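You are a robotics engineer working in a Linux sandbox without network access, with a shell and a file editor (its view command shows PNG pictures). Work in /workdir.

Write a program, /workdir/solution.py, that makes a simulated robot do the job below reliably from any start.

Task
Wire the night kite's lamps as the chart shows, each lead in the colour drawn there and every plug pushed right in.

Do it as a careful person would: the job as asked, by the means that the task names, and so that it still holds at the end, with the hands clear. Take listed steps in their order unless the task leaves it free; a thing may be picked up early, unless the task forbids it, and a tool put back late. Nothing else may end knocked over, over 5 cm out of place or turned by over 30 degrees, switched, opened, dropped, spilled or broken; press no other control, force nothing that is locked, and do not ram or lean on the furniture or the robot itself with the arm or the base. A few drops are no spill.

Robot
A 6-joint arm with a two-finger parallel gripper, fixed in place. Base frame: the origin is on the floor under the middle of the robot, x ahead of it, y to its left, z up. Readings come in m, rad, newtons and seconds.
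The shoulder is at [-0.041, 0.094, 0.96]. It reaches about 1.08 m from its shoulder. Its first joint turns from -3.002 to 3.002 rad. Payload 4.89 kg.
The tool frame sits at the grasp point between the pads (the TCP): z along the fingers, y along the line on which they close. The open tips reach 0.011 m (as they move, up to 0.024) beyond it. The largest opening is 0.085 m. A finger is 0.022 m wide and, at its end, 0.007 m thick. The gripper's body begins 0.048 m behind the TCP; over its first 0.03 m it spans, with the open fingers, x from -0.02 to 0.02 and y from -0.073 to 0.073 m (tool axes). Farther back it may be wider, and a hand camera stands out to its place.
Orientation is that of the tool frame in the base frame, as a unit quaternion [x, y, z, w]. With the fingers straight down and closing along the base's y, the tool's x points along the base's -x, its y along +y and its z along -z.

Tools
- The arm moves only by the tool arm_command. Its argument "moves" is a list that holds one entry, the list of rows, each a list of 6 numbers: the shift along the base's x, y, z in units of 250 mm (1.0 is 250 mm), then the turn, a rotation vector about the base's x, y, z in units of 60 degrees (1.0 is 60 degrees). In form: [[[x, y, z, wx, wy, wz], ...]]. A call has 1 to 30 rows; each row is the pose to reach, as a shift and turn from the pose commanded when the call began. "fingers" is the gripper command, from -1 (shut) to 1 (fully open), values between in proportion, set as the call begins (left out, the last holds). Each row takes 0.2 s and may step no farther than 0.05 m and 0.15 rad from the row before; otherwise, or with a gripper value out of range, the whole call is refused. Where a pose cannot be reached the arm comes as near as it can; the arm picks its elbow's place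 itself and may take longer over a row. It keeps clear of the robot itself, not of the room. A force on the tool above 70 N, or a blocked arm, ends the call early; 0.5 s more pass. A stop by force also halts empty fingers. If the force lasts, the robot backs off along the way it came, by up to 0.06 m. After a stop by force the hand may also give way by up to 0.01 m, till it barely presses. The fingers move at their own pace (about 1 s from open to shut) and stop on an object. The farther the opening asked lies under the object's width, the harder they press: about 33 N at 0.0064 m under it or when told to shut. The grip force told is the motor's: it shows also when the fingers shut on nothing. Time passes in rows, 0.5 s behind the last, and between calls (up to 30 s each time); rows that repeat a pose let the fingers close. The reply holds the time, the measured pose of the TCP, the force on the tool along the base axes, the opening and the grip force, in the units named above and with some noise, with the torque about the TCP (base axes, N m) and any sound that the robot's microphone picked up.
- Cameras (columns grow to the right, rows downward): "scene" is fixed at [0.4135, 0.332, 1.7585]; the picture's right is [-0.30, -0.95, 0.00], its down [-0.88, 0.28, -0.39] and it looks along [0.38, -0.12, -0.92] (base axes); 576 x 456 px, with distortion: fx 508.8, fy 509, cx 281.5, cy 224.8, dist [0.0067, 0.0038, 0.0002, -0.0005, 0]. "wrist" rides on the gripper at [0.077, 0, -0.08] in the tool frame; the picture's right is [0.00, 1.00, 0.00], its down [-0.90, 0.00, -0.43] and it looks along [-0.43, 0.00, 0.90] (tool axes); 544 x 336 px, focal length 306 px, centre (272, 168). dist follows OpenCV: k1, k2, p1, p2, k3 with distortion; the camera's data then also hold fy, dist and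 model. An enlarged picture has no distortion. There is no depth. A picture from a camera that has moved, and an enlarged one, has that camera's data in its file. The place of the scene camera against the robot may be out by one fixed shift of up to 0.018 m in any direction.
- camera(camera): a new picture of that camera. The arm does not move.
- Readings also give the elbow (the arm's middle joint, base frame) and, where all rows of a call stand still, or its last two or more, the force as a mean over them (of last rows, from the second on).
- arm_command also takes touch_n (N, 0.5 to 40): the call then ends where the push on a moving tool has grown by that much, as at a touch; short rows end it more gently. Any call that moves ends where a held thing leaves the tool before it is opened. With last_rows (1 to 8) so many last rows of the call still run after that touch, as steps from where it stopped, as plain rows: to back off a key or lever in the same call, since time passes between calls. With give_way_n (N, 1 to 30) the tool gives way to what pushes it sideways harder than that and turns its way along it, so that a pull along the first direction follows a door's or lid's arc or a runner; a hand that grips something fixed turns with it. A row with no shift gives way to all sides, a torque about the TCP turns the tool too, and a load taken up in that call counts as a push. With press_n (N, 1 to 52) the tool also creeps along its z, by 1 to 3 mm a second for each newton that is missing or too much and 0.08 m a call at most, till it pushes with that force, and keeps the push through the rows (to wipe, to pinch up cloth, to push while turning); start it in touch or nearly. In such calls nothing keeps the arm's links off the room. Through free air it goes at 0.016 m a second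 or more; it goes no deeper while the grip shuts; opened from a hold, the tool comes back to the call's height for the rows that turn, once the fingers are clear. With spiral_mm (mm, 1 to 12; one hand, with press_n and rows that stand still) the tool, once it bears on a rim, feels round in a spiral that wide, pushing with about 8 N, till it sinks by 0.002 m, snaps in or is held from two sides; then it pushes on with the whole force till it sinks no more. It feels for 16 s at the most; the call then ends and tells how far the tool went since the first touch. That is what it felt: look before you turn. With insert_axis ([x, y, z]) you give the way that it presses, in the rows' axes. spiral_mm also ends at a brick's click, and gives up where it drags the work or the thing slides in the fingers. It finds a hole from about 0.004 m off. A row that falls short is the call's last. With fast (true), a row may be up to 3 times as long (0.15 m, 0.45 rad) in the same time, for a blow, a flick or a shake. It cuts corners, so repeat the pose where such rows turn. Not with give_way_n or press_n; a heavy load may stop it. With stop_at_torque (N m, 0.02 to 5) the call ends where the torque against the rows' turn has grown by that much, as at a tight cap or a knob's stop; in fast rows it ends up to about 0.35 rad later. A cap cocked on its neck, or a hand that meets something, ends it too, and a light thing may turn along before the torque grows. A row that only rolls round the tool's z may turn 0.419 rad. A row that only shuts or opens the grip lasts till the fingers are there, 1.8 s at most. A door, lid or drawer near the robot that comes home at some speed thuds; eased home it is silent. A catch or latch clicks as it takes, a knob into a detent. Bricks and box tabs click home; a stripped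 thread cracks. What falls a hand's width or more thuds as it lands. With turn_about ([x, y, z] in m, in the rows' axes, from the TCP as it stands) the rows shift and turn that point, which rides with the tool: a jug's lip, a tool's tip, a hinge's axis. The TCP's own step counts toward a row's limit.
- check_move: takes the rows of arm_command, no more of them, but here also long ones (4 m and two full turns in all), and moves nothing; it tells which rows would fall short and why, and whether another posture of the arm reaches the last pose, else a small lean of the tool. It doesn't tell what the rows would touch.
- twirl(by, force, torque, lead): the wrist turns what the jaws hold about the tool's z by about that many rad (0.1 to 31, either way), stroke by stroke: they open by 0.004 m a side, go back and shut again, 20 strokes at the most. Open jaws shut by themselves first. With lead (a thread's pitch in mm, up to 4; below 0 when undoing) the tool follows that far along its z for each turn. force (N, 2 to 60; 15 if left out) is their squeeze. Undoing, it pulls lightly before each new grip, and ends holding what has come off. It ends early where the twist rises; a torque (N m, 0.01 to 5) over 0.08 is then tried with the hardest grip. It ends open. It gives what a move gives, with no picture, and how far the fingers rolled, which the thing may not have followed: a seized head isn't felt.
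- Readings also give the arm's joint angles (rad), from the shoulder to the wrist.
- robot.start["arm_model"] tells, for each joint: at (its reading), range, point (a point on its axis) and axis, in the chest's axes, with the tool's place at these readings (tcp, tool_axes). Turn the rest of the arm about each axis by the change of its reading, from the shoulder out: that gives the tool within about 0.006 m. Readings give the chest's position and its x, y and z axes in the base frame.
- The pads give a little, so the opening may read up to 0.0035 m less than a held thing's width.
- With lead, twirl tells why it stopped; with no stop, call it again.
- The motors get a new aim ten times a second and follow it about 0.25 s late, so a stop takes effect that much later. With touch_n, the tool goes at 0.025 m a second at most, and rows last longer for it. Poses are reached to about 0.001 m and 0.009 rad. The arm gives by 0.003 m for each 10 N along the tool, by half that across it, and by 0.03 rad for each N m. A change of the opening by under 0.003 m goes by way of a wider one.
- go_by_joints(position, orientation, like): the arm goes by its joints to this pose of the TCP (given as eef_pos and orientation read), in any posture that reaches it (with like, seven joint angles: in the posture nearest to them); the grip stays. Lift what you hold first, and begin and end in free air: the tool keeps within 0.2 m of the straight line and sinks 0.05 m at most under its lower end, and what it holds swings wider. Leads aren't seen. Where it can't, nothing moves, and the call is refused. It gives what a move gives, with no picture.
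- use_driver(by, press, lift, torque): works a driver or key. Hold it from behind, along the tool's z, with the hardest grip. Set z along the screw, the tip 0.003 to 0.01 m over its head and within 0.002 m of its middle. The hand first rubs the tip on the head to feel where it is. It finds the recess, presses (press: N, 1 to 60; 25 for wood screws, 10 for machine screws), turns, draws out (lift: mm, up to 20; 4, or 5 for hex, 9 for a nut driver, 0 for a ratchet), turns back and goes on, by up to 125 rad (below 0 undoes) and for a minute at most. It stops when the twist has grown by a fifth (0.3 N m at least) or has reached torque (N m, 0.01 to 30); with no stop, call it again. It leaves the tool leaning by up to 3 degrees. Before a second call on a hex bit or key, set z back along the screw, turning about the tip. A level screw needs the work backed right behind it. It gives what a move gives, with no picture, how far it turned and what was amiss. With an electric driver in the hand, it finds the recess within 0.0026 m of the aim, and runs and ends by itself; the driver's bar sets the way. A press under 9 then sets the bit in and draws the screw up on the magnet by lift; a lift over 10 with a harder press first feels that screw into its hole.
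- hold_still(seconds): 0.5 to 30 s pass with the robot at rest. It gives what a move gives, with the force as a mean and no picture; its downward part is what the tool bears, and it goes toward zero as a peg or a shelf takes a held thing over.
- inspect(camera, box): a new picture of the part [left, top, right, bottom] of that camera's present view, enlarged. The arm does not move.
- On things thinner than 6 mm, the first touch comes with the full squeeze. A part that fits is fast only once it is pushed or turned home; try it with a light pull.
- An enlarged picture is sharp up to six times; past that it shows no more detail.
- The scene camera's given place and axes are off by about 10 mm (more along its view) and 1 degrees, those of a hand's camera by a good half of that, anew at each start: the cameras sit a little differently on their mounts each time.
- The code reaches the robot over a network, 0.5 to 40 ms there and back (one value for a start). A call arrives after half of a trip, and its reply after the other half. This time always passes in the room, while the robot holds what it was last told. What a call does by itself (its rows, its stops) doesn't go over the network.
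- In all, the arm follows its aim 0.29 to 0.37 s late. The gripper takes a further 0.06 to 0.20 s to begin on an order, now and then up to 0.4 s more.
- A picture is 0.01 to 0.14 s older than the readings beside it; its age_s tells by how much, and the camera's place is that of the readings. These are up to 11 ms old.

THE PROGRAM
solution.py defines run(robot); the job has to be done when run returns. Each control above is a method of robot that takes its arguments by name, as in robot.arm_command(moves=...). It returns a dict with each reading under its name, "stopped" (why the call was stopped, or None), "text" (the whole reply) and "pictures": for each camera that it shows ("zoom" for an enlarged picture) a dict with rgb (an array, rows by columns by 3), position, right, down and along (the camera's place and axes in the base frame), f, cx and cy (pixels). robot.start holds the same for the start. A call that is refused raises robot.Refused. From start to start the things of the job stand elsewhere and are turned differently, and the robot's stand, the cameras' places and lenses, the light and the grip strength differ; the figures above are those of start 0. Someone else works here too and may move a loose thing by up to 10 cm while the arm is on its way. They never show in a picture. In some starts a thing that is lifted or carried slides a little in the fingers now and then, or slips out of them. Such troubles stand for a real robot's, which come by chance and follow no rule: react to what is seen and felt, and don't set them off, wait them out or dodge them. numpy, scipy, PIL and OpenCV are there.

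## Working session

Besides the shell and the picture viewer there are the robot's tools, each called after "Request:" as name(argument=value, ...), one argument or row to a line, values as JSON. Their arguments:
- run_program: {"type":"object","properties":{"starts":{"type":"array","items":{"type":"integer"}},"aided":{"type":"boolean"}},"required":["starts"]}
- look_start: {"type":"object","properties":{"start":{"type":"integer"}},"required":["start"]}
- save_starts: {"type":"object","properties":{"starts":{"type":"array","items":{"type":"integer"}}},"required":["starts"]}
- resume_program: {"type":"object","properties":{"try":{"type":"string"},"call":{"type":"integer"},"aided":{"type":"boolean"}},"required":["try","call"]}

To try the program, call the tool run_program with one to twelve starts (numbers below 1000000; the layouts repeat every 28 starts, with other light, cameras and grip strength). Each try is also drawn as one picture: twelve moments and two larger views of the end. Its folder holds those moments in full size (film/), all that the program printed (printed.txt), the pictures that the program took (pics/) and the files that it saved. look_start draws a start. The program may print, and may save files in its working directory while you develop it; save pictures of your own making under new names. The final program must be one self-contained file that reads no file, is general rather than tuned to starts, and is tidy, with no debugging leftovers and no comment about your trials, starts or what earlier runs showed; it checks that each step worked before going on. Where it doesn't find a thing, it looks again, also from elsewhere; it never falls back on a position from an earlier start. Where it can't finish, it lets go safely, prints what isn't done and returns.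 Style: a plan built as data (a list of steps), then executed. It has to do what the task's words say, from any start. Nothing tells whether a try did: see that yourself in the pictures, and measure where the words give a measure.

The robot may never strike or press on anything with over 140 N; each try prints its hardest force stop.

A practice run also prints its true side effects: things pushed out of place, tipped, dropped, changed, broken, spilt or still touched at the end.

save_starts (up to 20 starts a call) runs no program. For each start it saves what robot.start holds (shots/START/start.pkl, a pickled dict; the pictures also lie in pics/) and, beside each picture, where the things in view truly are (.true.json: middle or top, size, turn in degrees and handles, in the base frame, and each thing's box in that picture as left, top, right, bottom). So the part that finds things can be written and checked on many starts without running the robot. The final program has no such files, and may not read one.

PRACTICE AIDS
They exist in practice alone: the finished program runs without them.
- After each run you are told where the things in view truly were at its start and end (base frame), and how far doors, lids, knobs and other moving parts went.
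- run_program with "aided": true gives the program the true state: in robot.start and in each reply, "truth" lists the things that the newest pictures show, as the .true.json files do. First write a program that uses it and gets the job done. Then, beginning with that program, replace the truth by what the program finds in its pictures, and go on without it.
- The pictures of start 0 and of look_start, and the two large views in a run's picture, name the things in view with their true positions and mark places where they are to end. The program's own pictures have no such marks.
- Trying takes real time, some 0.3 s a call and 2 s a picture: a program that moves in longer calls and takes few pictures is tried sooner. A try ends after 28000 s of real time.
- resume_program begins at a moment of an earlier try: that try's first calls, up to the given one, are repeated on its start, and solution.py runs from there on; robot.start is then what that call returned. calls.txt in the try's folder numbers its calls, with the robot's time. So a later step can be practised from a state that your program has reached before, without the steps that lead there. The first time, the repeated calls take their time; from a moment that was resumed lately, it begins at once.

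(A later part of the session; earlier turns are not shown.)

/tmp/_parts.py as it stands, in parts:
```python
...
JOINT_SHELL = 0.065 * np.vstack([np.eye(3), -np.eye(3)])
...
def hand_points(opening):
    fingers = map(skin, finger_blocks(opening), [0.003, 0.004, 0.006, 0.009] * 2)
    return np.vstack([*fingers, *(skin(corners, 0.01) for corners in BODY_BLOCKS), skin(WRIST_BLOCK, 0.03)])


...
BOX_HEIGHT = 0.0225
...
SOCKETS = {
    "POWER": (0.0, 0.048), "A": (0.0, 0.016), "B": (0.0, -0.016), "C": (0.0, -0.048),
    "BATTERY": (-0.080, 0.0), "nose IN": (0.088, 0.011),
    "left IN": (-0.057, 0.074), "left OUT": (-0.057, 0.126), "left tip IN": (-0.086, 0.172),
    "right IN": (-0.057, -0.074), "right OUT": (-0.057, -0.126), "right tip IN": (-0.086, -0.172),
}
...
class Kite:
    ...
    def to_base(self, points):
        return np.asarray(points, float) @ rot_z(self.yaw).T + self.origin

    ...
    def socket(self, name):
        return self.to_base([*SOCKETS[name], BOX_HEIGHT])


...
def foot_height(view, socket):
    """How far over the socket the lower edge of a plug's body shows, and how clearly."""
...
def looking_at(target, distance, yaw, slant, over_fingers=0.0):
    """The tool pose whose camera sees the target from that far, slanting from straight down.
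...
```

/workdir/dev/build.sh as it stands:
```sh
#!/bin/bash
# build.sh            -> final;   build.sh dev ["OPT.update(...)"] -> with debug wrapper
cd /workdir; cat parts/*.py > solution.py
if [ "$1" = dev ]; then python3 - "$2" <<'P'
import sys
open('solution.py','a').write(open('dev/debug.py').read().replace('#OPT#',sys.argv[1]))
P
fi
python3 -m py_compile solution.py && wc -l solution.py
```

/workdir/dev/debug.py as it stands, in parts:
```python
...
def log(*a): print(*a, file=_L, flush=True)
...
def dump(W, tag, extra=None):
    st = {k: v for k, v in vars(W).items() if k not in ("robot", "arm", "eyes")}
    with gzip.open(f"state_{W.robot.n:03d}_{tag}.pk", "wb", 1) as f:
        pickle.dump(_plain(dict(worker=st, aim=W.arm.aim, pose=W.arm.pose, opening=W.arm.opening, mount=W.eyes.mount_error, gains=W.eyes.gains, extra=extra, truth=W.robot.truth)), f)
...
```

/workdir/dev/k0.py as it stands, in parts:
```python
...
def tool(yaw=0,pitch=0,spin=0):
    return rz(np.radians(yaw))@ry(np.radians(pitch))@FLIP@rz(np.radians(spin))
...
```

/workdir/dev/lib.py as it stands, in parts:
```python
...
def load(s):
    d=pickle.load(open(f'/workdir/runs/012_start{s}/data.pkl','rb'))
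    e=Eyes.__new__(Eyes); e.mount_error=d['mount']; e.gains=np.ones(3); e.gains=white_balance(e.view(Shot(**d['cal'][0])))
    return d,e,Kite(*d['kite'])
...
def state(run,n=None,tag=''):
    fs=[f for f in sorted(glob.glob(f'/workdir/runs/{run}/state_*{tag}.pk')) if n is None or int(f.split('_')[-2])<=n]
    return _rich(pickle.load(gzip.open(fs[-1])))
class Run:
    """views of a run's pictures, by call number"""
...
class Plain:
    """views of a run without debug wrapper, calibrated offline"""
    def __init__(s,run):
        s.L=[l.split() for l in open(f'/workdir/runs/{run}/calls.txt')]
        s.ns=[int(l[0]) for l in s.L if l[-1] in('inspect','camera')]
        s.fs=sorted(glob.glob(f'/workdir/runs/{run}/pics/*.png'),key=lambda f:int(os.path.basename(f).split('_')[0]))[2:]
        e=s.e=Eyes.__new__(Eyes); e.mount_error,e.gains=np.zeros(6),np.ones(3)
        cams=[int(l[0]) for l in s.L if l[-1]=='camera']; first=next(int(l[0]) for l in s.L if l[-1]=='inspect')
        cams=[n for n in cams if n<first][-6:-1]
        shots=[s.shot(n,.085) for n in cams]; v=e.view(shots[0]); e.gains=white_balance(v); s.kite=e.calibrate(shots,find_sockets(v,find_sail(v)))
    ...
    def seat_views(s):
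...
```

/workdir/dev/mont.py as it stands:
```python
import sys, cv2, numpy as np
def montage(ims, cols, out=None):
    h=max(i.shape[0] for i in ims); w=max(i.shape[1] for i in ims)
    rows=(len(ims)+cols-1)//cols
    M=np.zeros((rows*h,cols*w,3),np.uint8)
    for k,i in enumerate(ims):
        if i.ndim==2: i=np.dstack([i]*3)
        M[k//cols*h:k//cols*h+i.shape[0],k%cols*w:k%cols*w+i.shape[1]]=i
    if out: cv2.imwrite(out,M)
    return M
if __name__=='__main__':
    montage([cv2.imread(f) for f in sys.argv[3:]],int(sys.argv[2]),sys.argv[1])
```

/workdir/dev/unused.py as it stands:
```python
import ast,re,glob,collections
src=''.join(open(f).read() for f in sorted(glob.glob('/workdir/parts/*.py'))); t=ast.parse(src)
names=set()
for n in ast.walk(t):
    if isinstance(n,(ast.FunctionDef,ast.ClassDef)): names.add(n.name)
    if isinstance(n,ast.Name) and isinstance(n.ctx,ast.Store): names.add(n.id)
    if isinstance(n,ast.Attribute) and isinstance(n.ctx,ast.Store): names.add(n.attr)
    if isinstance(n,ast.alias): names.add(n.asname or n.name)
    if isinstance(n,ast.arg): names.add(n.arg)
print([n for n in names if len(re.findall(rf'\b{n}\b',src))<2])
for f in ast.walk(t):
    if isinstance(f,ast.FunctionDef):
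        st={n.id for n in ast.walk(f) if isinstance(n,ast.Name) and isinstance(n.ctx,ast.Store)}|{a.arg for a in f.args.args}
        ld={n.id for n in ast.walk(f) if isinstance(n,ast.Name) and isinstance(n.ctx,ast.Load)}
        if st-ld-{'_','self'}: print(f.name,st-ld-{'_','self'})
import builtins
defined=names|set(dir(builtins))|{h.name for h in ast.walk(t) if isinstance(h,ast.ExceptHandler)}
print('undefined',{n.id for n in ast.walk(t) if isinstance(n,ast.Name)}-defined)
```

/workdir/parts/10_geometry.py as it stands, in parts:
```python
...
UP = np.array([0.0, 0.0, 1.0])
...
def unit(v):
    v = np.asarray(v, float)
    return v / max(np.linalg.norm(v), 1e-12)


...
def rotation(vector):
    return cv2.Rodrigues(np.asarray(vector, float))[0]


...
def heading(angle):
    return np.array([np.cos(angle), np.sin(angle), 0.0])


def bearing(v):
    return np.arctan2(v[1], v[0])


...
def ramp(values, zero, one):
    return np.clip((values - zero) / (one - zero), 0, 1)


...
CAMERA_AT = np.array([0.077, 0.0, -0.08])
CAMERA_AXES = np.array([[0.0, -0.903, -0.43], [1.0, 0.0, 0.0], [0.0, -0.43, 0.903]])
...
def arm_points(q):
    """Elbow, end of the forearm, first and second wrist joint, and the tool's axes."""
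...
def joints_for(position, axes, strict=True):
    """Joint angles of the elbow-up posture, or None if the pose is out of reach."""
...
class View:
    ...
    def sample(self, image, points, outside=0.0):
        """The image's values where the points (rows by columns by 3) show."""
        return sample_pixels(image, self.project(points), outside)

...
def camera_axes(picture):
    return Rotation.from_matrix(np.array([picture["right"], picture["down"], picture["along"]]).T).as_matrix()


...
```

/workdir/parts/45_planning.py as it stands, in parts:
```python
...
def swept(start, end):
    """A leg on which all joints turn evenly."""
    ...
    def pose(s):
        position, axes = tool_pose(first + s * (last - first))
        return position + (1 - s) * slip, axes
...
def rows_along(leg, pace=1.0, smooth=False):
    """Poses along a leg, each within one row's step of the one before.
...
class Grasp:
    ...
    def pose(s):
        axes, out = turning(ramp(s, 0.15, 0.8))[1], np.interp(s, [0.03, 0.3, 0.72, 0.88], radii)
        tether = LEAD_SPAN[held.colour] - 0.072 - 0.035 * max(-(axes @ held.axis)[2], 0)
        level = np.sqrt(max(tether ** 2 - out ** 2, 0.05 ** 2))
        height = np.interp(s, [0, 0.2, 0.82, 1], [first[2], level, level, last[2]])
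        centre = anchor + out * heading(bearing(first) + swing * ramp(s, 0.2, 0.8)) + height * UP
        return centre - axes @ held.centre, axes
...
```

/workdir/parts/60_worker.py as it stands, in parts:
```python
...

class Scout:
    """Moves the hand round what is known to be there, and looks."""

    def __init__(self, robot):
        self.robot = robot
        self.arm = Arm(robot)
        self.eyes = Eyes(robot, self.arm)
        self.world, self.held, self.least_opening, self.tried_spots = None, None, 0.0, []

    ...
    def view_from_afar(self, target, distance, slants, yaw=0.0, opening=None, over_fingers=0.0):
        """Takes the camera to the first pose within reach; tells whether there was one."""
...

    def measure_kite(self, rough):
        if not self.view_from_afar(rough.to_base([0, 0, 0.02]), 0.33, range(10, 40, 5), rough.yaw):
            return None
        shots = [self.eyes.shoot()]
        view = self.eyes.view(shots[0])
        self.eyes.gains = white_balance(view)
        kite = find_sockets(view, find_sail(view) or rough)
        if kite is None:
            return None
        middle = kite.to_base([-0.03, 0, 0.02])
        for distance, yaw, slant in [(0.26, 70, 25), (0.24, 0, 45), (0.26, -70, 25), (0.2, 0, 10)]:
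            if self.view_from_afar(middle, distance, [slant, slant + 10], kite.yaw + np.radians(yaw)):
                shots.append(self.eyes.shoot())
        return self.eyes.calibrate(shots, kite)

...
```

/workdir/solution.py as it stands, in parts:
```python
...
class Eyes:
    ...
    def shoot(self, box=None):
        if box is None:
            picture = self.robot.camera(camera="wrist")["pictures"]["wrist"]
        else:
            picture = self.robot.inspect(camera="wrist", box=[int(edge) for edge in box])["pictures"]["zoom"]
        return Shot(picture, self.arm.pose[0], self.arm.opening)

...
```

```bash
cd /workdir; cat > dev/seatall.py <<'P'
# offline: all seat looks of unaided runs -> per socket list of rises
exec(open('/workdir/dev/lib.py').read())
from multiprocessing import Pool
def one(run):
    R=Plain(run); out=defaultdict(list)
    for n,name,v in R.seat_views():
        spot=R.kite.socket(name); r,c=foot_height(v,spot)
        if c>.2 and -.002<r<.01: out[name].append((n,int(np.degrees(bearing(v.position-spot))),round(r*1000,1)))
    return run,R.kite.origin,R.kite.yaw,R.e.mount_error,dict(out),len(R.L)
if __name__=='__main__':
    runs=[os.path.basename(r) for b in sys.argv[1:] for r in sorted(glob.glob(f'/workdir/runs/{b}_start*'))]
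    res=Pool(6).map(one,runs); pickle.dump(res,open('/tmp/seatall.pk','wb'))
    K=json.load(open('/workdir/dev/kitexy.json'))
    for run,o,yaw,m,out,n in res:
        a=np.array([x[2] for v in out.values() for x in v])
        print(run,n,'z%.1f yaw%.1f'%((o[2]-.74)*1000,yaw*1000),'n',len(a),'med %.1f sd %.2f over.7: %d'%(np.median(a),a.std(),(a>.7).sum()))
P
python dev/seatall.py 036 037; python - <<'P'
import pickle
for run,o,yaw,m,out,n in pickle.load(open('/tmp/seatall.pk','rb')):
    if run.endswith('161'):
        print(m*1000)
        for k,v in out.items(): print(k,' '.join(f'{a}:{r}' for n,a,r in v))
P
```

```text
036_start148 316 z-1.1 yaw-0.0 n 38 med 0.0 sd 0.47 over.7: 3
036_start149 349 z-0.4 yaw-1.5 n 36 med -0.2 sd 0.31 over.7: 1
036_start150 300 z-0.5 yaw-0.8 n 35 med -0.2 sd 0.31 over.7: 0
036_start151 326 z-0.6 yaw2.9 n 36 med -0.2 sd 0.40 over.7: 0
036_start152 344 z-0.1 yaw-0.5 n 37 med -0.4 sd 0.47 over.7: 1
036_start153 344 z-0.6 yaw-0.5 n 34 med -0.2 sd 0.30 over.7: 0
036_start154 367 z-1.0 yaw-0.7 n 35 med 0.0 sd 0.43 over.7: 1
036_start155 404 z-0.9 yaw3.9 n 35 med 0.0 sd 0.38 over.7: 2
036_start156 323 z-0.8 yaw-4.6 n 35 med 0.0 sd 0.30 over.7: 0
036_start157 349 z-1.2 yaw-2.0 n 38 med 0.4 sd 0.50 over.7: 9
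036_start158 373 z-0.8 yaw-0.2 n 36 med 0.0 sd 0.29 over.7: 1
036_start159 365 z-0.6 yaw-0.4 n 6 med -0.1 sd 0.15 over.7: 0
037_start160 345 z-0.5 yaw1.8 n 35 med -0.4 sd 0.33 over.7: 0
037_start161 639 z-0.4 yaw3.6 n 154 med -0.4 sd 0.50 over.7: 2
037_start162 352 z-0.5 yaw-0.9 n 36 med -0.2 sd 0.26 over.7: 0
037_start163 330 z-0.9 yaw0.8 n 36 med 0.0 sd 0.32 over.7: 0
037_start164 348 z-0.7 yaw3.1 n 35 med -0.2 sd 0.34 over.7: 0
037_start165 406 z-1.2 yaw-0.3 n 66 med 0.3 sd 0.77 over.7: 12
037_start166 329 z-0.5 yaw-0.5 n 36 med -0.3 sd 0.36 over.7: 0
037_start167 332 z-0.4 yaw-0.6 n 36 med -0.2 sd 0.32 over.7: 1
037_start168 400 z-0.4 yaw2.8 n 37 med -0.2 sd 0.48 over.7: 3
037_start169 364 z-0.5 yaw-2.8 n 35 med -0.2 sd 0.34 over.7: 0
037_start170 368 z-1.0 yaw-0.4 n 38 med 0.0 sd 0.29 over.7: 0
037_start171 364 z-0.7 yaw3.1 n 36 med 0.0 sd 0.38 over.7: 3
[-3.00504257  0.09408352  3.11597105 10.32816387  2.91703957 -5.0499885 ]
BATTERY -179:0.2 120:-0.4 -119:-0.4 -60:-0.4 179:0.2 120:-0.6 -120:0.0 -59:0.0
left IN 120:-0.2 60:-1.0 -59:0.0 -90:-0.2 -150:0.0 150:-0.4 -169:0.0 120:0.0 59:-0.8 60:-0.6 120:0.0 -60:-0.4 -119:-0.4
right IN -120:-0.4 -60:-0.6 -60:-0.6 -119:-0.6 60:0.2 119:0.0 -179:-0.2 149:0.0 89:0.2
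C -80:-1.0 -29:-1.0 -53:-0.6 -119:-0.6 64:-0.2 119:-0.4 -179:-0.2 -54:-0.8 -119:-0.4
left tip IN 120:0.2 150:0.2 -150:1.0 0:-1.6 110:0.0 150:0.0 -150:0.8 -90:0.2 -60:-0.6 0:-1.2 60:-1.0 -169:0.2 120:0.6 60:-0.6 110:0.2 90:-0.2 60:-0.6 149:0.4 -150:0.2 -90:-0.4 -59:-0.6 -30:-1.4 0:-1.2 40:-0.8 90:-0.6 150:0.4 -150:0.6 -120:0.2 -90:-0.2 -30:-1.2 0:-1.4 -13:-1.0 -90:0.0 -119:0.2 -149:0.4 150:0.6 -13:-1.0 -90:-0.2 -120:0.0 -149:0.6 149:0.2
right tip IN -109:0.0 -60:0.2 -149:-0.2 149:-0.6 160:-0.4 -120:-0.2 -149:-0.4 -89:0.0 -29:0.4 -60:-0.4 -149:-0.4 149:-0.6 160:0.2 -119:-0.4
POWER 179:0.4 60:-0.6 -120:-0.4 -59:-0.6 -30:-0.6 -59:-0.8 -30:-1.2 -179:0.0 60:-0.8 179:0.2 60:-0.8 -119:-0.4
A -19:-0.6 -120:-0.4 65:-0.6 120:-0.2 -126:0.0 -149:0.0 -60:-0.8 0:-0.6
B -125:-0.4 -59:-0.4 116:-0.2 59:-0.4 11:-0.6 -60:-0.8
nose IN -89:0.0 -29:-0.6 152:-0.8 89:-0.4 29:0.0 -89:-0.2 -30:-0.8
left OUT 90:0.0 149:0.4 -149:0.0 -169:0.4 -90:-0.2 -60:-1.0 -30:-1.0 0:-1.2 119:-0.2 60:-0.8 129:0.2 -179:0.6 -90:-0.4 -30:-1.0 0:-1.4 -113:0.0 -30:-1.2 0:-1.4
right OUT -128:-0.8 -60:-0.2 179:-0.6 165:0.0 -120:-1.0 59:0.0 30:0.0 120:-0.2 179:-0.6
```

```bash
cd /workdir
cat > dev/seatcollect.py <<'P'
exec(open('/workdir/dev/lib.py').read())
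from multiprocessing import Pool
def one(run):
    try: R=Plain(run)
    except Exception as e: return []
    out=[]
    for n,name,v in R.seat_views():
        spot=R.kite.socket(name); r,c=foot_height(v,spot)
        if not (c>.2 and -.002<r<.01): continue
        back=v.position-spot; side=heading(bearing(back)+np.pi/2)
        z,y=np.meshgrid(np.arange(-.004,.024,.0002),np.arange(-.012,.01201,.0002),indexing='ij')
        strip=np.uint8(v.sample(v.rgb.astype(np.float32),spot+z[...,None]*UP+y[...,None]*side).clip(0,255))
        out.append(dict(run=run,n=n,name=name,back=back,rise=r,clear=c,strip=strip))
    return out
if __name__=='__main__':
    runs=[os.path.basename(r) for b in sys.argv[1:] for r in sorted(glob.glob(f'/workdir/runs/{b}_start*'))]
    res=sum(Pool(6).map(one,runs),[]); pickle.dump(res,open('/tmp/seatviews.pk','wb')); print(len(res))
P
python dev/seatcollect.py 029 030 031 036 037
cat > dev/seatfit.py <<'P'
exec(open('/workdir/dev/lib.py').read())
D=pickle.load(open('/tmp/seatviews.pk','rb'))
def across(strip,z0=.002,z1=.010,q=.5):
    rows=slice(int((z0+.004)/.0002),int((z1+.004)/.0002))
    light=np.log(strip[rows].astype(np.float32).max(2)+12)
    g=np.quantile(ndimage.gaussian_filter1d(light,1.5,axis=1,order=1),q,axis=0)*5
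    sh=np.arange(-10,11); best=None
    for R in (31,32,33):
        sc=g[60-R+sh]-g[60+R+sh]
        if best is None or sc.max()>best[1]: best=(sh[sc.argmax()]*.0002,sc.max(),R)
    return best
def groups():
    by=defaultdict(list)
    for d in D: by[d['run'],d['name']].append(d)
    for k,v in by.items():
        cur=[v[0]]
        for d in v[1:]+[None]:
            if d and d['n']-cur[-1]['n']<=8: cur.append(d)
            else:
                if len(cur)>=2: yield k,cur[:3]
                cur=[d]
def solve(g,w=1.0):
    A=[];b=[]
    for d in g:
        u=d['back']; hz=np.hypot(*u[:2]); t=u[2]/hz; u=u[:2]/hz
        A+= [[1,-t*u[0],-t*u[1]],[0,-u[1]*w,u[0]*w]]; b+=[d['rise'],d['side']*w]
    return np.linalg.lstsq(np.array(A),np.array(b),rcond=None)[0]
if __name__=='__main__':
    for z in [(.001,.006),(.002,.010),(.004,.016)]:
        for d in D: d['side'],d['sc'],d['R']=across(d['strip'],*z)
        G=list(groups()); old=np.array([median_low([d['rise'] for d in g]) for k,g in G])*1000
        print(z,Counter(d['R'] for d in D),'sc',np.percentile([d['sc'] for d in D],[1,5,50]),'side sd',np.std([d['side'] for d in D]))
        for nm,a in [('old',old)]+[(f'w{w}',np.array([solve(g,w)[0] for k,g in G])*1000) for w in (.5,1,2)]:
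            print(' ',nm,len(a),np.percentile(a,[1,5,25,50,75,95,99,99.7]).round(2))
P
python dev/seatfit.py
```

```text
2402
(0.001, 0.006) Counter({33: 1768, 32: 408, 31: 226}) sc [0.0757 0.2115 1.6545] side sd 0.0003919218404998391
  old 1105 [-1.   -0.8  -0.6  -0.2   0.    0.4   0.79  1.28]
  w0.5 1105 [-1.08 -0.67 -0.28 -0.06  0.21  0.64  1.23  1.72]
  w1 1105 [-1.02 -0.68 -0.3  -0.08  0.19  0.59  1.12  1.62]
  w2 1105 [-1.04 -0.7  -0.32 -0.09  0.17  0.59  1.05  1.64]
(0.002, 0.01) Counter({33: 1788, 32: 381, 31: 233}) sc [0.0754 0.2251 1.6365] side sd 0.0003830523548267709
  old 1105 [-1.   -0.8  -0.6  -0.2   0.    0.4   0.79  1.28]
  w0.5 1105 [-1.   -0.64 -0.29 -0.07  0.2   0.65  1.35  1.77]
  w1 1105 [-1.   -0.61 -0.31 -0.09  0.17  0.6   1.31  1.71]
  w2 1105 [-1.   -0.64 -0.32 -0.1   0.16  0.59  1.16  1.68]
(0.004, 0.016) Counter({33: 1526, 32: 561, 31: 315}) sc [0.0583 0.2517 1.438 ] side sd 0.00043652729554826254
  old 1105 [-1.   -0.8  -0.6  -0.2   0.    0.4   0.79  1.28]
  w0.5 1105 [-0.97 -0.66 -0.31 -0.07  0.2   0.68  1.48  1.99]
  w1 1105 [-1.11 -0.67 -0.32 -0.08  0.17  0.65  1.28  1.98]
  w2 1105 [-1.23 -0.68 -0.35 -0.1   0.16  0.59  1.24  1.99]
```

```bash
cd /workdir; cat > /tmp/t.py <<'P'
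src=open('/workdir/dev/seatfit.py').read().split("if __name__")[0]; exec(src)
for d in D: d['side'],d['sc'],d['R']=across(d['strip'],.001,.006)
G=list(groups()); old=np.array([median_low([d['rise'] for d in g]) for k,g in G])*1000
new=np.array([solve(g,1.5)[0] for k,g in G])*1000
runs=np.array([k[0] for k,g in G]); good=np.array([min(d['sc'] for d in g)>.5 for k,g in G])
for nm,a in (('old',old),('new',new)):
    c=a.copy()
    for r in set(runs): c[runs==r]-=np.median(a[runs==r])
    print(nm,'centred',np.percentile(c,[1,5,25,75,95,99]).round(2),'good only',good.sum(),np.percentile(c[good],[1,5,25,75,95,99]).round(2), 'run medians sd',np.std([np.median(a[runs==r]) for r in set(runs)]).round(2))
for i in np.argsort(-np.maximum(old,new))[:26]:
    k,g=G[i]; print(k[0][4:],k[1],g[0]['n'],'old %.1f new %.1f runmed %.1f'%(old[i],new[i],np.median(new[runs==k[0]])),' '.join('%d:%.1f/%.1f(%.1f)'%(np.degrees(bearing(d['back'])),d['rise']*1000,d['side']*1000,d['sc']) for d in g))
P
python /tmp/t.py
```

```text
old centred [-0.6 -0.4 -0.2  0.2  0.6  1. ] good only 895 [-0.6  -0.4  -0.2   0.2   0.6   0.91] run medians sd 0.21
new centred [-0.94 -0.55 -0.19  0.2   0.56  0.97] good only 895 [-0.7  -0.45 -0.18  0.18  0.46  0.81] run medians sd 0.2
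start165 POWER 272 old 3.0 new 2.8 runmed 0.4 -151:3.4/-1.4(0.8) -61:2.8/-0.6(0.2) -1:3.0/-0.8(2.1)
start146 C 266 old 1.4 new 2.1 runmed 0.0 -149:1.4/-0.2(2.0) 150:1.6/0.6(2.3)
start146 C 293 old 1.6 new 1.9 runmed 0.0 -149:1.6/0.2(2.2) 151:1.6/0.6(2.1)
start139 left IN 304 old 0.8 new 1.6 runmed 0.2 20:2.0/0.4(2.8) 121:0.8/-0.4(1.5)
start165 A 298 old 1.4 new 1.6 runmed 0.4 58:1.0/0.2(1.9) 148:1.4/-0.6(2.3) -150:2.0/-0.6(2.7)
start154 A 322 old 0.0 new 1.6 runmed -0.0 -158:0.4/-1.6(0.1) 148:0.0/0.0(2.9)
start146 C 241 old 1.0 new 1.5 runmed 0.0 -148:1.4/0.2(2.2) 150:1.0/0.6(2.4)
start146 C 427 old 0.8 new 1.5 runmed 0.0 -148:1.0/0.0(2.1) 151:0.8/0.8(1.9)
start139 left IN 93 old 0.6 new 1.5 runmed 0.2 130:1.0/-0.8(2.5) 61:0.6/0.4(2.1)
start165 POWER 359 old -0.2 new 1.3 runmed 0.4 -61:0.0/-2.0(0.0) -121:-0.2/0.0(1.6)
start144 right IN 301 old -0.4 new 1.3 runmed -0.4 179:0.0/0.0(2.7) -120:-0.4/-2.0(0.0)
start114 right tip IN 318 old 0.4 new 1.1 runmed 0.1 -111:0.6/-0.2(1.8) -61:0.4/-0.8(0.3)
start157 C 308 old 1.0 new 1.0 runmed 0.6 64:1.0/0.0(1.7) 119:1.0/0.0(2.1)
start121 left tip IN 232 old 1.0 new 0.5 runmed -0.1 150:1.0/-0.6(1.3) -149:1.0/0.2(1.5)
start139 left IN 371 old 0.6 new 1.0 runmed 0.2 19:1.0/0.2(3.2) 120:0.6/-0.4(1.4)
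start114 POWER 322 old 0.0 new 1.0 runmed 0.1 -60:0.2/-1.0(0.2) -121:0.0/0.2(1.0)
start148 left tip IN 298 old 0.2 new 1.0 runmed 0.1 41:-0.2/2.0(0.0) 90:0.2/-0.4(0.3) 150:0.6/-0.2(1.3)
start157 left IN 94 old 0.6 new 0.9 runmed 0.6 89:0.8/0.4(1.2) 149:0.6/0.0(2.4)
start165 left IN 92 old 0.4 new 0.9 runmed 0.4 119:0.6/-0.4(1.4) 58:0.4/0.2(1.0)
start132 B 300 old 0.0 new 0.9 runmed 0.0 116:0.2/-1.2(0.0) 60:0.0/-0.2(1.6)
start158 nose IN 344 old -0.2 new 0.8 runmed 0.1 -120:0.0/0.2(2.6) -60:-0.2/-1.0(0.2)
start157 A 298 old 0.4 new 0.8 runmed 0.6 59:0.4/0.6(1.5) 178:0.6/-0.6(2.5)
start149 right tip IN 297 old -0.2 new 0.8 runmed -0.2 -110:0.8/0.2(1.8) -60:-0.2/-0.2(0.3)
start148 C 278 old 0.8 new 0.5 runmed 0.1 59:1.0/-0.6(1.5) 149:0.8/0.0(1.3) -149:0.4/0.6(2.8)
start168 left tip IN 292 old 0.8 new -0.0 runmed -0.3 109:0.8/-1.0(0.3) 179:0.8/0.4(2.1)
start165 POWER 291 old 0.8 new 0.6 runmed 0.4 178:0.8/-0.2(1.7) 118:1.0/-0.6(1.9)
```

```bash
cd /workdir; cat > /tmp/t.py <<'P'
src=open('/workdir/dev/seatfit.py').read().split("if __name__")[0]; exec(src)
def across(strip,z0=.001,z1=.006):
    rows=slice(int((z0+.004)/.0002),int((z1+.004)/.0002))
    light=np.log(strip[rows].astype(np.float32).max(2)+12)
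    g=np.median(ndimage.gaussian_filter1d(light,1.5,axis=1,order=1),axis=0)*5
    sh=np.arange(-10,11); l=np.maximum(g[60-32+sh],g[60-33+sh]); r=np.maximum(-g[60+32+sh],-g[60+33+sh]); sc=l+r
    return sh[sc.argmax()]*.0002,sc.max(),min(l[sc.argmax()],r[sc.argmax()])
for d in D: d['side'],d['sc'],d['mn']=across(d['strip'])
def solve(g,w,p,lo=.4,hi=1.2):
    A=[[0,p,0],[0,0,p]];b=[0,0]
    for d in g:
        u=d['back']; hz=np.hypot(*u[:2]); t=u[2]/hz; u=u[:2]/hz; ww=w*ramp(d['sc'],lo,hi)
        A+= [[1,-t*u[0],-t*u[1]],[0,-u[1]*ww,u[0]*ww]]; b+=[d['rise'],d['side']*ww]
    return np.linalg.lstsq(np.array(A),np.array(b),rcond=None)[0]
G=list(groups()); old=np.array([median_low([d['rise'] for d in g]) for k,g in G])*1000
real=np.array([(k[0][-3:],k[1]) in [('146','C'),('139','left IN')] or (k[0][-3:],k[1],g[0]['n']) in [('165','POWER',272),('165','A',298)] for k,g in G])
print('old',np.percentile(old[~real],[1,5,50,95,99,99.7,100]).round(2),old[real].round(1))
for w,p in [(1,.2),(1,.4),(1.5,.4),(1.5,.7),(1,.7)]:
    new=np.array([solve(g,w,p)[0] for k,g in G])*1000
    print(w,p,np.percentile(new[~real],[1,5,50,95,99,99.7,100]).round(2),new[real].round(1))
new=np.array([solve(g,1.5,.4)[0] for k,g in G])*1000
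for i in np.argsort(-new*~real)[:8]:
    k,g=G[i]; print(k[0][4:],k[1],g[0]['n'],'old %.1f new %.1f'%(old[i],new[i]),' '.join('%d:%.1f/%.1f(%.1f)'%(np.degrees(bearing(d['back'])),d['rise']*1000,d['side']*1000,d['sc']) for d in g))
print([(k[1],round(old[i],1),round(new[i],1)) for i,(k,g) in enumerate(G) if k[0].endswith('161') and 'left tip' in k[1]])
print([(k[0][-3:],k[1],g[0]['n']) for (k,g),r in zip(G,real) if r])
P
python /tmp/t.py | sed 's/np.float64//g'
```

```text
old [-1.  -0.8 -0.2  0.4  0.6  0.8  1. ] [0.6 0.8 0.6 0.6 1.  1.4 1.6 0.4 0.8 3.  1.4]
1 0.2 [-0.93 -0.67 -0.12  0.49  0.78  0.94  1.63] [1.4 1.6 0.7 1.  1.6 2.  1.9 0.9 1.5 3.3 1.6]
1 0.4 [-0.83 -0.61 -0.12  0.45  0.68  0.86  1.39] [1.3 1.6 0.7 1.  1.5 1.9 1.8 0.9 1.4 3.3 1.6]
1.5 0.4 [-0.85 -0.64 -0.12  0.44  0.7   0.92  1.46] [1.4 1.6 0.7 1.  1.5 2.  1.9 0.8 1.4 3.2 1.6]
1.5 0.7 [-0.8  -0.61 -0.12  0.41  0.67  0.85  1.16] [1.3 1.6 0.7 1.  1.4 1.9 1.8 0.7 1.3 3.2 1.6]
1 0.7 [-0.81 -0.6  -0.12  0.42  0.68  0.8   1.13] [1.2 1.6 0.7 1.  1.4 1.8 1.8 0.8 1.2 3.2 1.6]
start157 right OUT 334 old 0.4 new 1.5 113:1.6/1.0(0.0) 59:0.4/0.0(0.7) 29:0.0/0.0(0.5)
start157 left IN 94 old 0.6 new 1.0 89:0.8/0.4(1.3) 149:0.6/-0.2(2.5)
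start157 C 308 old 1.0 new 1.0 64:1.0/0.0(1.7) 119:1.0/0.0(2.1)
start165 left IN 92 old 0.4 new 1.0 119:0.6/-0.6(1.4) 58:0.4/0.2(1.0)
start155 left tip IN 282 old 0.2 new 0.8 90:0.2/-0.6(1.0) 150:1.0/-0.8(1.3)
start157 A 298 old 0.4 new 0.8 59:0.4/0.6(1.5) 178:0.6/-0.6(2.5)
start165 left tip IN 342 old 0.2 new 0.8 -166:0.8/-0.6(1.9) 119:0.2/-0.2(1.4)
start157 left tip IN 212 old 0.4 new 0.8 59:0.4/0.4(1.2) 149:0.8/0.0(1.4)
[('left tip IN', (0.2), (0.1)), ('left tip IN', (0.0), (-0.2)), ('left tip IN', (0.2), (-0.1)), ('left tip IN', (-0.2), (0.0)), ('left tip IN', (-0.6), (-0.3)), ('left tip IN', (0.0), (-0.3)), ('left tip IN', (-0.2), (-0.3))]
[('139', 'left IN', 93), ('139', 'left IN', 304), ('139', 'left IN', 328), ('139', 'left IN', 371), ('146', 'C', 241), ('146', 'C', 266), ('146', 'C', 293), ('146', 'C', 321), ('146', 'C', 427), ('165', 'POWER', 272), ('165', 'A', 298)]
```

```bash
cd /workdir; cat > /tmp/t.py <<'P'
exec(open('/workdir/dev/lib.py').read())
for run in sorted(glob.glob('/workdir/runs/028_start*'))[:12]:
    R=Run(os.path.basename(run)); P=Plain(os.path.basename(run)); offs=[];ns=[];T=[]
    for n,(tcp,op) in R.meta.items():
        if n not in P.ns: continue
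        f=P.fs[P.ns.index(n)]
        if 'scene' in f: continue
        p=json.load(open(f[:-3]+'json')); tool=camera_axes(p)@CAMERA_AXES.T
        offs.append(tcp-(np.array(p['position'])-tool@CAMERA_AT)); ns.append(n); T.append(tool)
    offs=np.array(offs); A=np.vstack([np.hstack([np.eye(3),t]) for t in T]); x=np.linalg.lstsq(A,offs.ravel(),rcond=None)[0]; res=(offs.ravel()-A@x).reshape(-1,3)
    print(run[-3:],len(ns),'base',(x[:3]*1000).round(1),'tool',(x[3:]*1000).round(1),'res sd',(res.std(0)*1000).round(2),'max',(abs(res).max()*1000).round(2),'yaw on/off %.1f %.1f'%(R.kite.yaw*1000,P.kite.yaw*1000),'dz %.2f'%((R.kite.table-P.kite.table-x[2])*1000))
P
python /tmp/t.py
```

```text
t84 141 base [0.1 0.9 0.5] tool [ 0.1 -0.1 -0. ] res sd [0.14 0.18 0.22] max 0.54 yaw on/off 1.6 -2.1 dz 0.17
t85 141 base [-0.9 -0.3  0.5] tool [ 0.1 -0.1 -0.1] res sd [0.14 0.17 0.14] max 0.6 yaw on/off 0.4 2.0 dz -0.39
t86 138 base [-0.5  0.8  0.5] tool [ 0.1 -0.1 -0.1] res sd [0.14 0.18 0.17] max 0.51 yaw on/off -2.5 -0.5 dz -0.31
t87 143 base [ 1.1 -0.3  0.6] tool [ 0.1 -0.1 -0.1] res sd [0.14 0.16 0.15] max 0.41 yaw on/off -1.6 1.1 dz -0.27
t88 121 base [ 0.5 -1.   0.6] tool [ 0.1 -0.  -0.1] res sd [0.16 0.15 0.14] max 0.42 yaw on/off 2.5 3.4 dz -0.13
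t89 123 base [ 0.8 -0.4  0.5] tool [ 0.1 -0.2  0. ] res sd [0.19 0.14 0.15] max 0.53 yaw on/off 1.7 3.8 dz -0.23
t90 130 base [-0.2  1.2  0.5] tool [ 0.1  0.1 -0.1] res sd [0.18 0.16 0.23] max 0.56 yaw on/off -0.9 -1.3 dz -0.44
t91 149 base [-1.  -0.6  0.6] tool [ 0.1  0.  -0.1] res sd [0.15 0.16 0.14] max 0.45 yaw on/off 1.6 -1.2 dz 0.24
t92 201 base [ 0.1 -0.8  0.5] tool [ 0.1 -0.1 -0. ] res sd [0.17 0.17 0.19] max 0.71 yaw on/off 5.1 5.1 dz -1.22
t93 124 base [ 0.6 -0.9  0.6] tool [ 0.1 -0.  -0.1] res sd [0.15 0.16 0.16] max 0.54 yaw on/off 1.2 1.0 dz 0.41
t94 113 base [-0.3 -0.7  0.4] tool [ 0.1  0.1 -0.1] res sd [0.15 0.16 0.16] max 0.56 yaw on/off -3.0 0.0 dz -0.35
t95 119 base [0.9 0.6 0.5] tool [ 0.1 -0.1 -0.2] res sd [0.16 0.14 0.18] max 0.48 yaw on/off 2.0 3.7 dz -0.29
```

```bash
cd /workdir
cat > dev/calsim.py <<'P'
exec(open('/workdir/dev/lib.py').read())
K=json.load(open('/workdir/dev/kitexy.json'))
S=np.array([[*v,BOX_HEIGHT] for v in SOCKETS.values()])
def cam(pose,m,dp=0): return pose[0]+dp+pose[1]@(CAMERA_AT+m[:3]), pose[1]@CAMERA_AXES@rotation(m[3:6])
def proj(c,P): l=(P-c[0])@c[1]; return l[:,:2]/l[:,2:]*306
def poses_for(kite,views):
    out=[looking_at(kite.to_base([0,0,.02]),.33,0,np.radians(10))]
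    for (x,y),d,yaw,sl in views:
        for s in (sl,sl+10,sl-10):
            p=looking_at(kite.to_base([x,y,.02]),d,np.radians(yaw),np.radians(s))
            if joints_for(*p) is not None: out.append(p); break
    return out
def study(kite,views):
    ps=poses_for(kite,views); P0=kite.to_base(S); z=np.zeros(6); vis=[]
    for p in ps:
        c=cam(p,z); q=proj(c,P0); vis.append((abs(q[:,0])<262)&(q[:,1]>-158)&(q[:,1]<110)&(np.linalg.norm(P0-c[0],axis=1)<.40))
    def f(v,dp):
        k=Kite(v[6:9],v[9]); return np.r_[np.concatenate([proj(cam(p,v[:6],dp[3*i:3*i+3]),k.to_base(S))[w].ravel() for i,(p,w) in enumerate(zip(ps,vis))]),v[:6]*20]
    v0=np.r_[z,kite.origin,0]; d0=np.zeros(3*len(ps)); f0=f(v0,d0); h=1e-6
    J=np.array([(f(v0+h*e,d0)-f0)/h for e in np.eye(10)]).T; B=np.array([(f(v0,d0+h*e)-f0)/h for e in np.eye(len(d0))]).T
    G=np.linalg.pinv(J); C=(G@B)@(G@B).T*.00017**2+G[:,:-6]@G[:,:-6].T*.15**2
    seat=[]
    for name in SOCKETS:
        for yaw in (-120,-60,0,60,120):
            p=looking_at(kite.socket(name),.25,np.radians(yaw),np.radians(48),.15)
            def rise(v):
                c=cam(p,v[:6]); q=proj(c,np.array([Kite(v[6:9],v[9]).socket(name)])); return q[0,1]/306*.25/np.sin(np.radians(48))
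            g=np.array([(rise(v0+h*e)-rise(v0))/h for e in np.eye(10)]); seat.append(g@C@g)
    sd=np.sqrt(np.diag(C))*1000
    return np.r_[len(ps),sum(w.sum() for w in vis)/len(ps),sd[6:10],np.sqrt(np.mean(seat))*1000,np.sqrt(np.max(seat))*1000]
M=(-.03,0); L=(-.05,.12); Rr=(-.05,-.12)
SETS={'now':[(M,.26,70,25),(M,.24,0,45),(M,.26,-70,25),(M,.2,0,10)],
 'tips':[(M,.26,70,25),(M,.24,0,45),(M,.26,-70,25),(M,.2,0,10),(L,.22,0,15),(Rr,.22,0,15)],
 'steep':[(M,.26,70,45),(M,.24,0,45),(M,.26,-70,45),(M,.2,0,10),(L,.22,0,15),(Rr,.22,0,15)],
 'in':[(Rr,.25,70,45),(Rr,.22,0,15),(M,.24,0,45),(L,.22,0,15),(L,.25,-70,45),(M,.2,0,10)],
 'in2':[(Rr,.25,110,45),(L,.25,70,45),(L,.22,0,15),(M,.24,0,45),(Rr,.22,0,15),(Rr,.25,-70,45),(L,.25,-110,45)],
 'in3':[(Rr,.25,90,45),(M,.26,70,25),(L,.22,0,15),(M,.24,0,45),(M,.2,0,10),(Rr,.22,0,15),(M,.26,-70,25),(L,.25,-90,45)]}
if __name__=='__main__':
  for nm,vs in SETS.items():
    r=np.array([study(Kite(np.r_[K[k],.74],0.),vs) for k in list(K)[::4]]); print(nm.ljust(6),'shots rings | x y z yaw | seat rms max',r.mean(0).round(2),'min shots',r[:,0].min())
P
python dev/calsim.py
```

```text
now    shots rings | x y z yaw | seat rms max [5.   9.8  0.12 0.16 0.39 3.33 0.38 0.6 ] min shots 5.0
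tips   shots rings | x y z yaw | seat rms max [7.   9.29 0.12 0.13 0.37 1.05 0.32 0.35] min shots 7.0
steep  shots rings | x y z yaw | seat rms max [7.   9.57 0.12 0.14 0.29 1.05 0.24 0.27] min shots 7.0
in     shots rings | x y z yaw | seat rms max [7.   9.29 0.12 0.16 0.3  0.95 0.26 0.32] min shots 7.0
in2    shots rings | x y z yaw | seat rms max [8.   8.62 0.09 0.09 0.3  0.66 0.18 0.21] min shots 8.0
in3    shots rings | x y z yaw | seat rms max [9.   9.22 0.08 0.09 0.3  0.85 0.22 0.25] min shots 9.0
```

```bash
cd /workdir; cat > /tmp/t.py <<'P'
src=open('/workdir/dev/seatfit.py').read().split("if __name__")[0]; exec(src)
def across(strip,z0=.001,z1=.006):
    rows=slice(int((z0+.004)/.0002),int((z1+.004)/.0002))
    light=np.log(strip[rows].astype(np.float32).max(2)+12)
    g=np.median(ndimage.gaussian_filter1d(light,1.5,axis=1,order=1),axis=0)*5
    sh=np.arange(-10,11); sc=(g[28+sh]+g[27+sh]-g[92+sh]-g[93+sh])/2
    return sh[sc.argmax()]*.0002,sc.max()
for d in D: d['side'],d['sc']=across(d['strip'])
def rises(g,p):
    A=[[p,0],[0,p]];b=[0,0]
    for d in g:
        u=unit(d['back'][:2]); ww=ramp(d['sc'],.4,1.2); A+=[[-u[1]*ww,u[0]*ww]]; b+=[d['side']*ww]
    o=np.linalg.lstsq(np.array(A),np.array(b),rcond=None)[0]
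    return [d['rise']+d['back'][2]*(o@d['back'][:2])/(d['back'][:2]@d['back'][:2]) for d in g]
G=list(groups()); runs=np.array([k[0] for k,g in G])
real=np.array([(k[0][-3:],k[1]) in [('146','C'),('139','left IN')] or (k[0][-3:],k[1],g[0]['n']) in [('165','POWER',272),('165','A',298)] for k,g in G])
for p in (99,.7,.5,.3):
    a=np.array([median_low(rises(g,p)) for k,g in G])*1000; c=a.copy()
    for r in set(runs): c[runs==r]-=np.median(a[runs==r])
    print(p,np.percentile(a[~real],[1,50,95,99,99.7,100]).round(2),'centred',np.percentile(c[~real],[1,95,99,99.7,100]).round(2),a[real].round(1))
P
python /tmp/t.py
cat > /tmp/t2.py <<'P'
exec(open('/workdir/dev/lib.py').read())
import copy
VIEWS=[(-0.12, 110, 45), (0.12, 70, 45), (0.12, 0, 15), (0, 0, 45), (-0.12, 0, 15), (-0.12, -70, 45), (0.12, -110, 45)]
seen=set()
for run in sorted(glob.glob('/workdir/runs/02[2-8]_start*'))[::-1]:
    lay=int(run.split('start')[1])%28
    if lay in seen: continue
    try: w=state(os.path.basename(run),40)['worker']['world']
    except Exception as e: continue
    seen.add(lay); k=w.kite; pose=looking_at(k.to_base([0,0,.02]),.33,0,np.radians(10)); ps=[pose]
    for side,yaw,sl in VIEWS:
        for s in (sl,sl+10):
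            p=looking_at(k.to_base([-.05,side,.02]),.24,np.radians(yaw),np.radians(s))
            if joints_for(*p) is not None: ps.append(p); break
    ps.append(next(p for s in (62,55,48) if joints_for(*(p:=looking_at(k.to_base([.27,0,.17]),.5,0,np.radians(s)))) is not None))
    rows=[r for a,b in zip(ps,ps[1:]) for r in rows_along(swept(a,b))]
    pts=np.vstack([r[0]+hand_points(.085)[::3]@r[1].T for r in rows]+[np.array(arm_points(joints_for(*r,strict=False))[1:4])[:,None].repeat(6,1).reshape(-1,3)+np.tile(JOINT_SHELL,(3,1)) for r in rows])
    from scipy.spatial import cKDTree
    m=w.chart>.005; cp=np.c_[w.grid[m][:,:2],k.table+w.chart[m]][::5]
    print(lay,len(ps)-1,len(rows),'low %.3f chart %.3f'%(pts[:,2].min()-k.table,cKDTree(cp).query(pts[::3])[0].min()),end=' | ')
P
python /tmp/t2.py
```

```text
99 [-1.  -0.2  0.4  0.6  0.8  1. ] centred [-0.6   0.6   0.8   1.07  1.4 ] [0.6 0.8 0.6 0.6 1.  1.4 1.6 0.4 0.8 3.  1.4]
0.7 [-1.11 -0.27  0.29  0.55  0.68  1.  ] centred [-0.66  0.49  0.7   0.87  1.25] [1.2 1.  0.6 0.7 1.  1.7 1.8 0.3 0.9 3.  1.6]
0.5 [-1.09 -0.27  0.29  0.58  0.69  1.  ] centred [-0.66  0.5   0.7   0.87  1.23] [1.2 1.  0.6 0.7 1.1 1.8 1.9 0.3 1.  3.  1.6]
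0.3 [-1.13 -0.27  0.31  0.6   0.76  1.  ] centred [-0.72  0.5   0.74  0.97  1.2 ] [1.3 1.  0.6 0.7 1.2 1.9 2.  0.2 1.1 2.7 1.6]
11 8 71 low 0.122 chart 0.235 | 10 8 71 low 0.122 chart 0.221 | 9 8 70 low 0.122 chart 0.175 | 8 8 71 low 0.122 chart 0.200 | 7 8 71 low 0.122 chart 0.200 | 6 8 70 low 0.122 chart 0.214 | 5 8 71 low 0.122 chart 0.201 | 4 8 71 low 0.122 chart 0.181 | 3 8 70 low 0.122 chart 0.188 | 2 8 70 low 0.122 chart 0.228 | 1 8 70 low 0.122 chart 0.220 | 0 7 60 low 0.122 chart 0.268 | 21 8 71 low 0.122 chart 0.251 | 20 8 70 low 0.122 chart 0.194 | 19 8 70 low 0.122 chart 0.196 | 17 8 70 low 0.122 chart 0.219 | 15 8 70 low 0.122 chart 0.192 | 13 8 70 low 0.122 chart 0.225 | 12 8 70 low 0.122 chart 0.189 | 23 8 70 low 0.122 chart 0.233 | 18 8 71 low 0.122 chart 0.212 | 14 8 71 low 0.122 chart 0.182 | 27 8 71 low 0.122 chart 0.163 | 16 8 70 low 0.122 chart 0.208 | 26 8 71 low 0.122 chart 0.201 | 22 8 70 low 0.122 chart 0.206 | 25 8 70 low 0.122 chart 0.174 | 24 8 70 low 0.122 chart 0.187 | 
```

```bash
cd /workdir; python3 - <<'P'
p='parts/60_worker.py'; s=open(p).read()
a='''        middle = kite.to_base([-0.03, 0, 0.02])
        for distance, yaw, slant in [(0.26, 70, 25), (0.24, 0, 45), (0.26, -70, 25), (0.2, 0, 10)]:
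            if self.view_from_afar(middle, distance, [slant, slant + 10], kite.yaw + np.radians(yaw)):
                shots.append(self.eyes.shoot())
'''
b='''        for side, yaw, slant in KITE_VIEWS:
            target = kite.to_base([-0.05, side, 0.02])
            if self.view_from_afar(target, 0.24, [slant, slant + 10], kite.yaw + np.radians(yaw)):
                shots.append(self.eyes.shoot())
'''
assert a in s; s=s.replace(a,b)
a='''class Scout:'''
b='''KITE_VIEWS = [(-0.12, 110, 45), (0.12, 70, 45), (0.12, 0, 15), (0, 0, 45),
              (-0.12, 0, 15), (-0.12, -70, 45), (0.12, -110, 45)]


class Scout:'''
s=s.replace(a,b)
a='''    def measure_kite(self, rough):
'''
b='''    def measure_kite(self, rough):
        """The kite's exact pose, or None; only views from far apart tell it from the camera's own errors."""
'''
s=s.replace(a,b)
open(p,'w').write(s)
p='dev/lib.py'; s=open(p).read()
s=s.replace("cams=[n for n in cams if n<first][-6:-1]","cams=[n for n in cams if n<first][:-1]; cams=cams[3:] if len(cams)>9 else cams[-5:]")
open(p,'w').write(s)
P
dev/build.sh; python3 dev/unused.py; awk 'length>120' solution.py | wc -l; cp solution.py parts_old/final_v4.py; python dev/verify.py 037
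```

```text
1914 solution.py
[]
undefined set()
0
```

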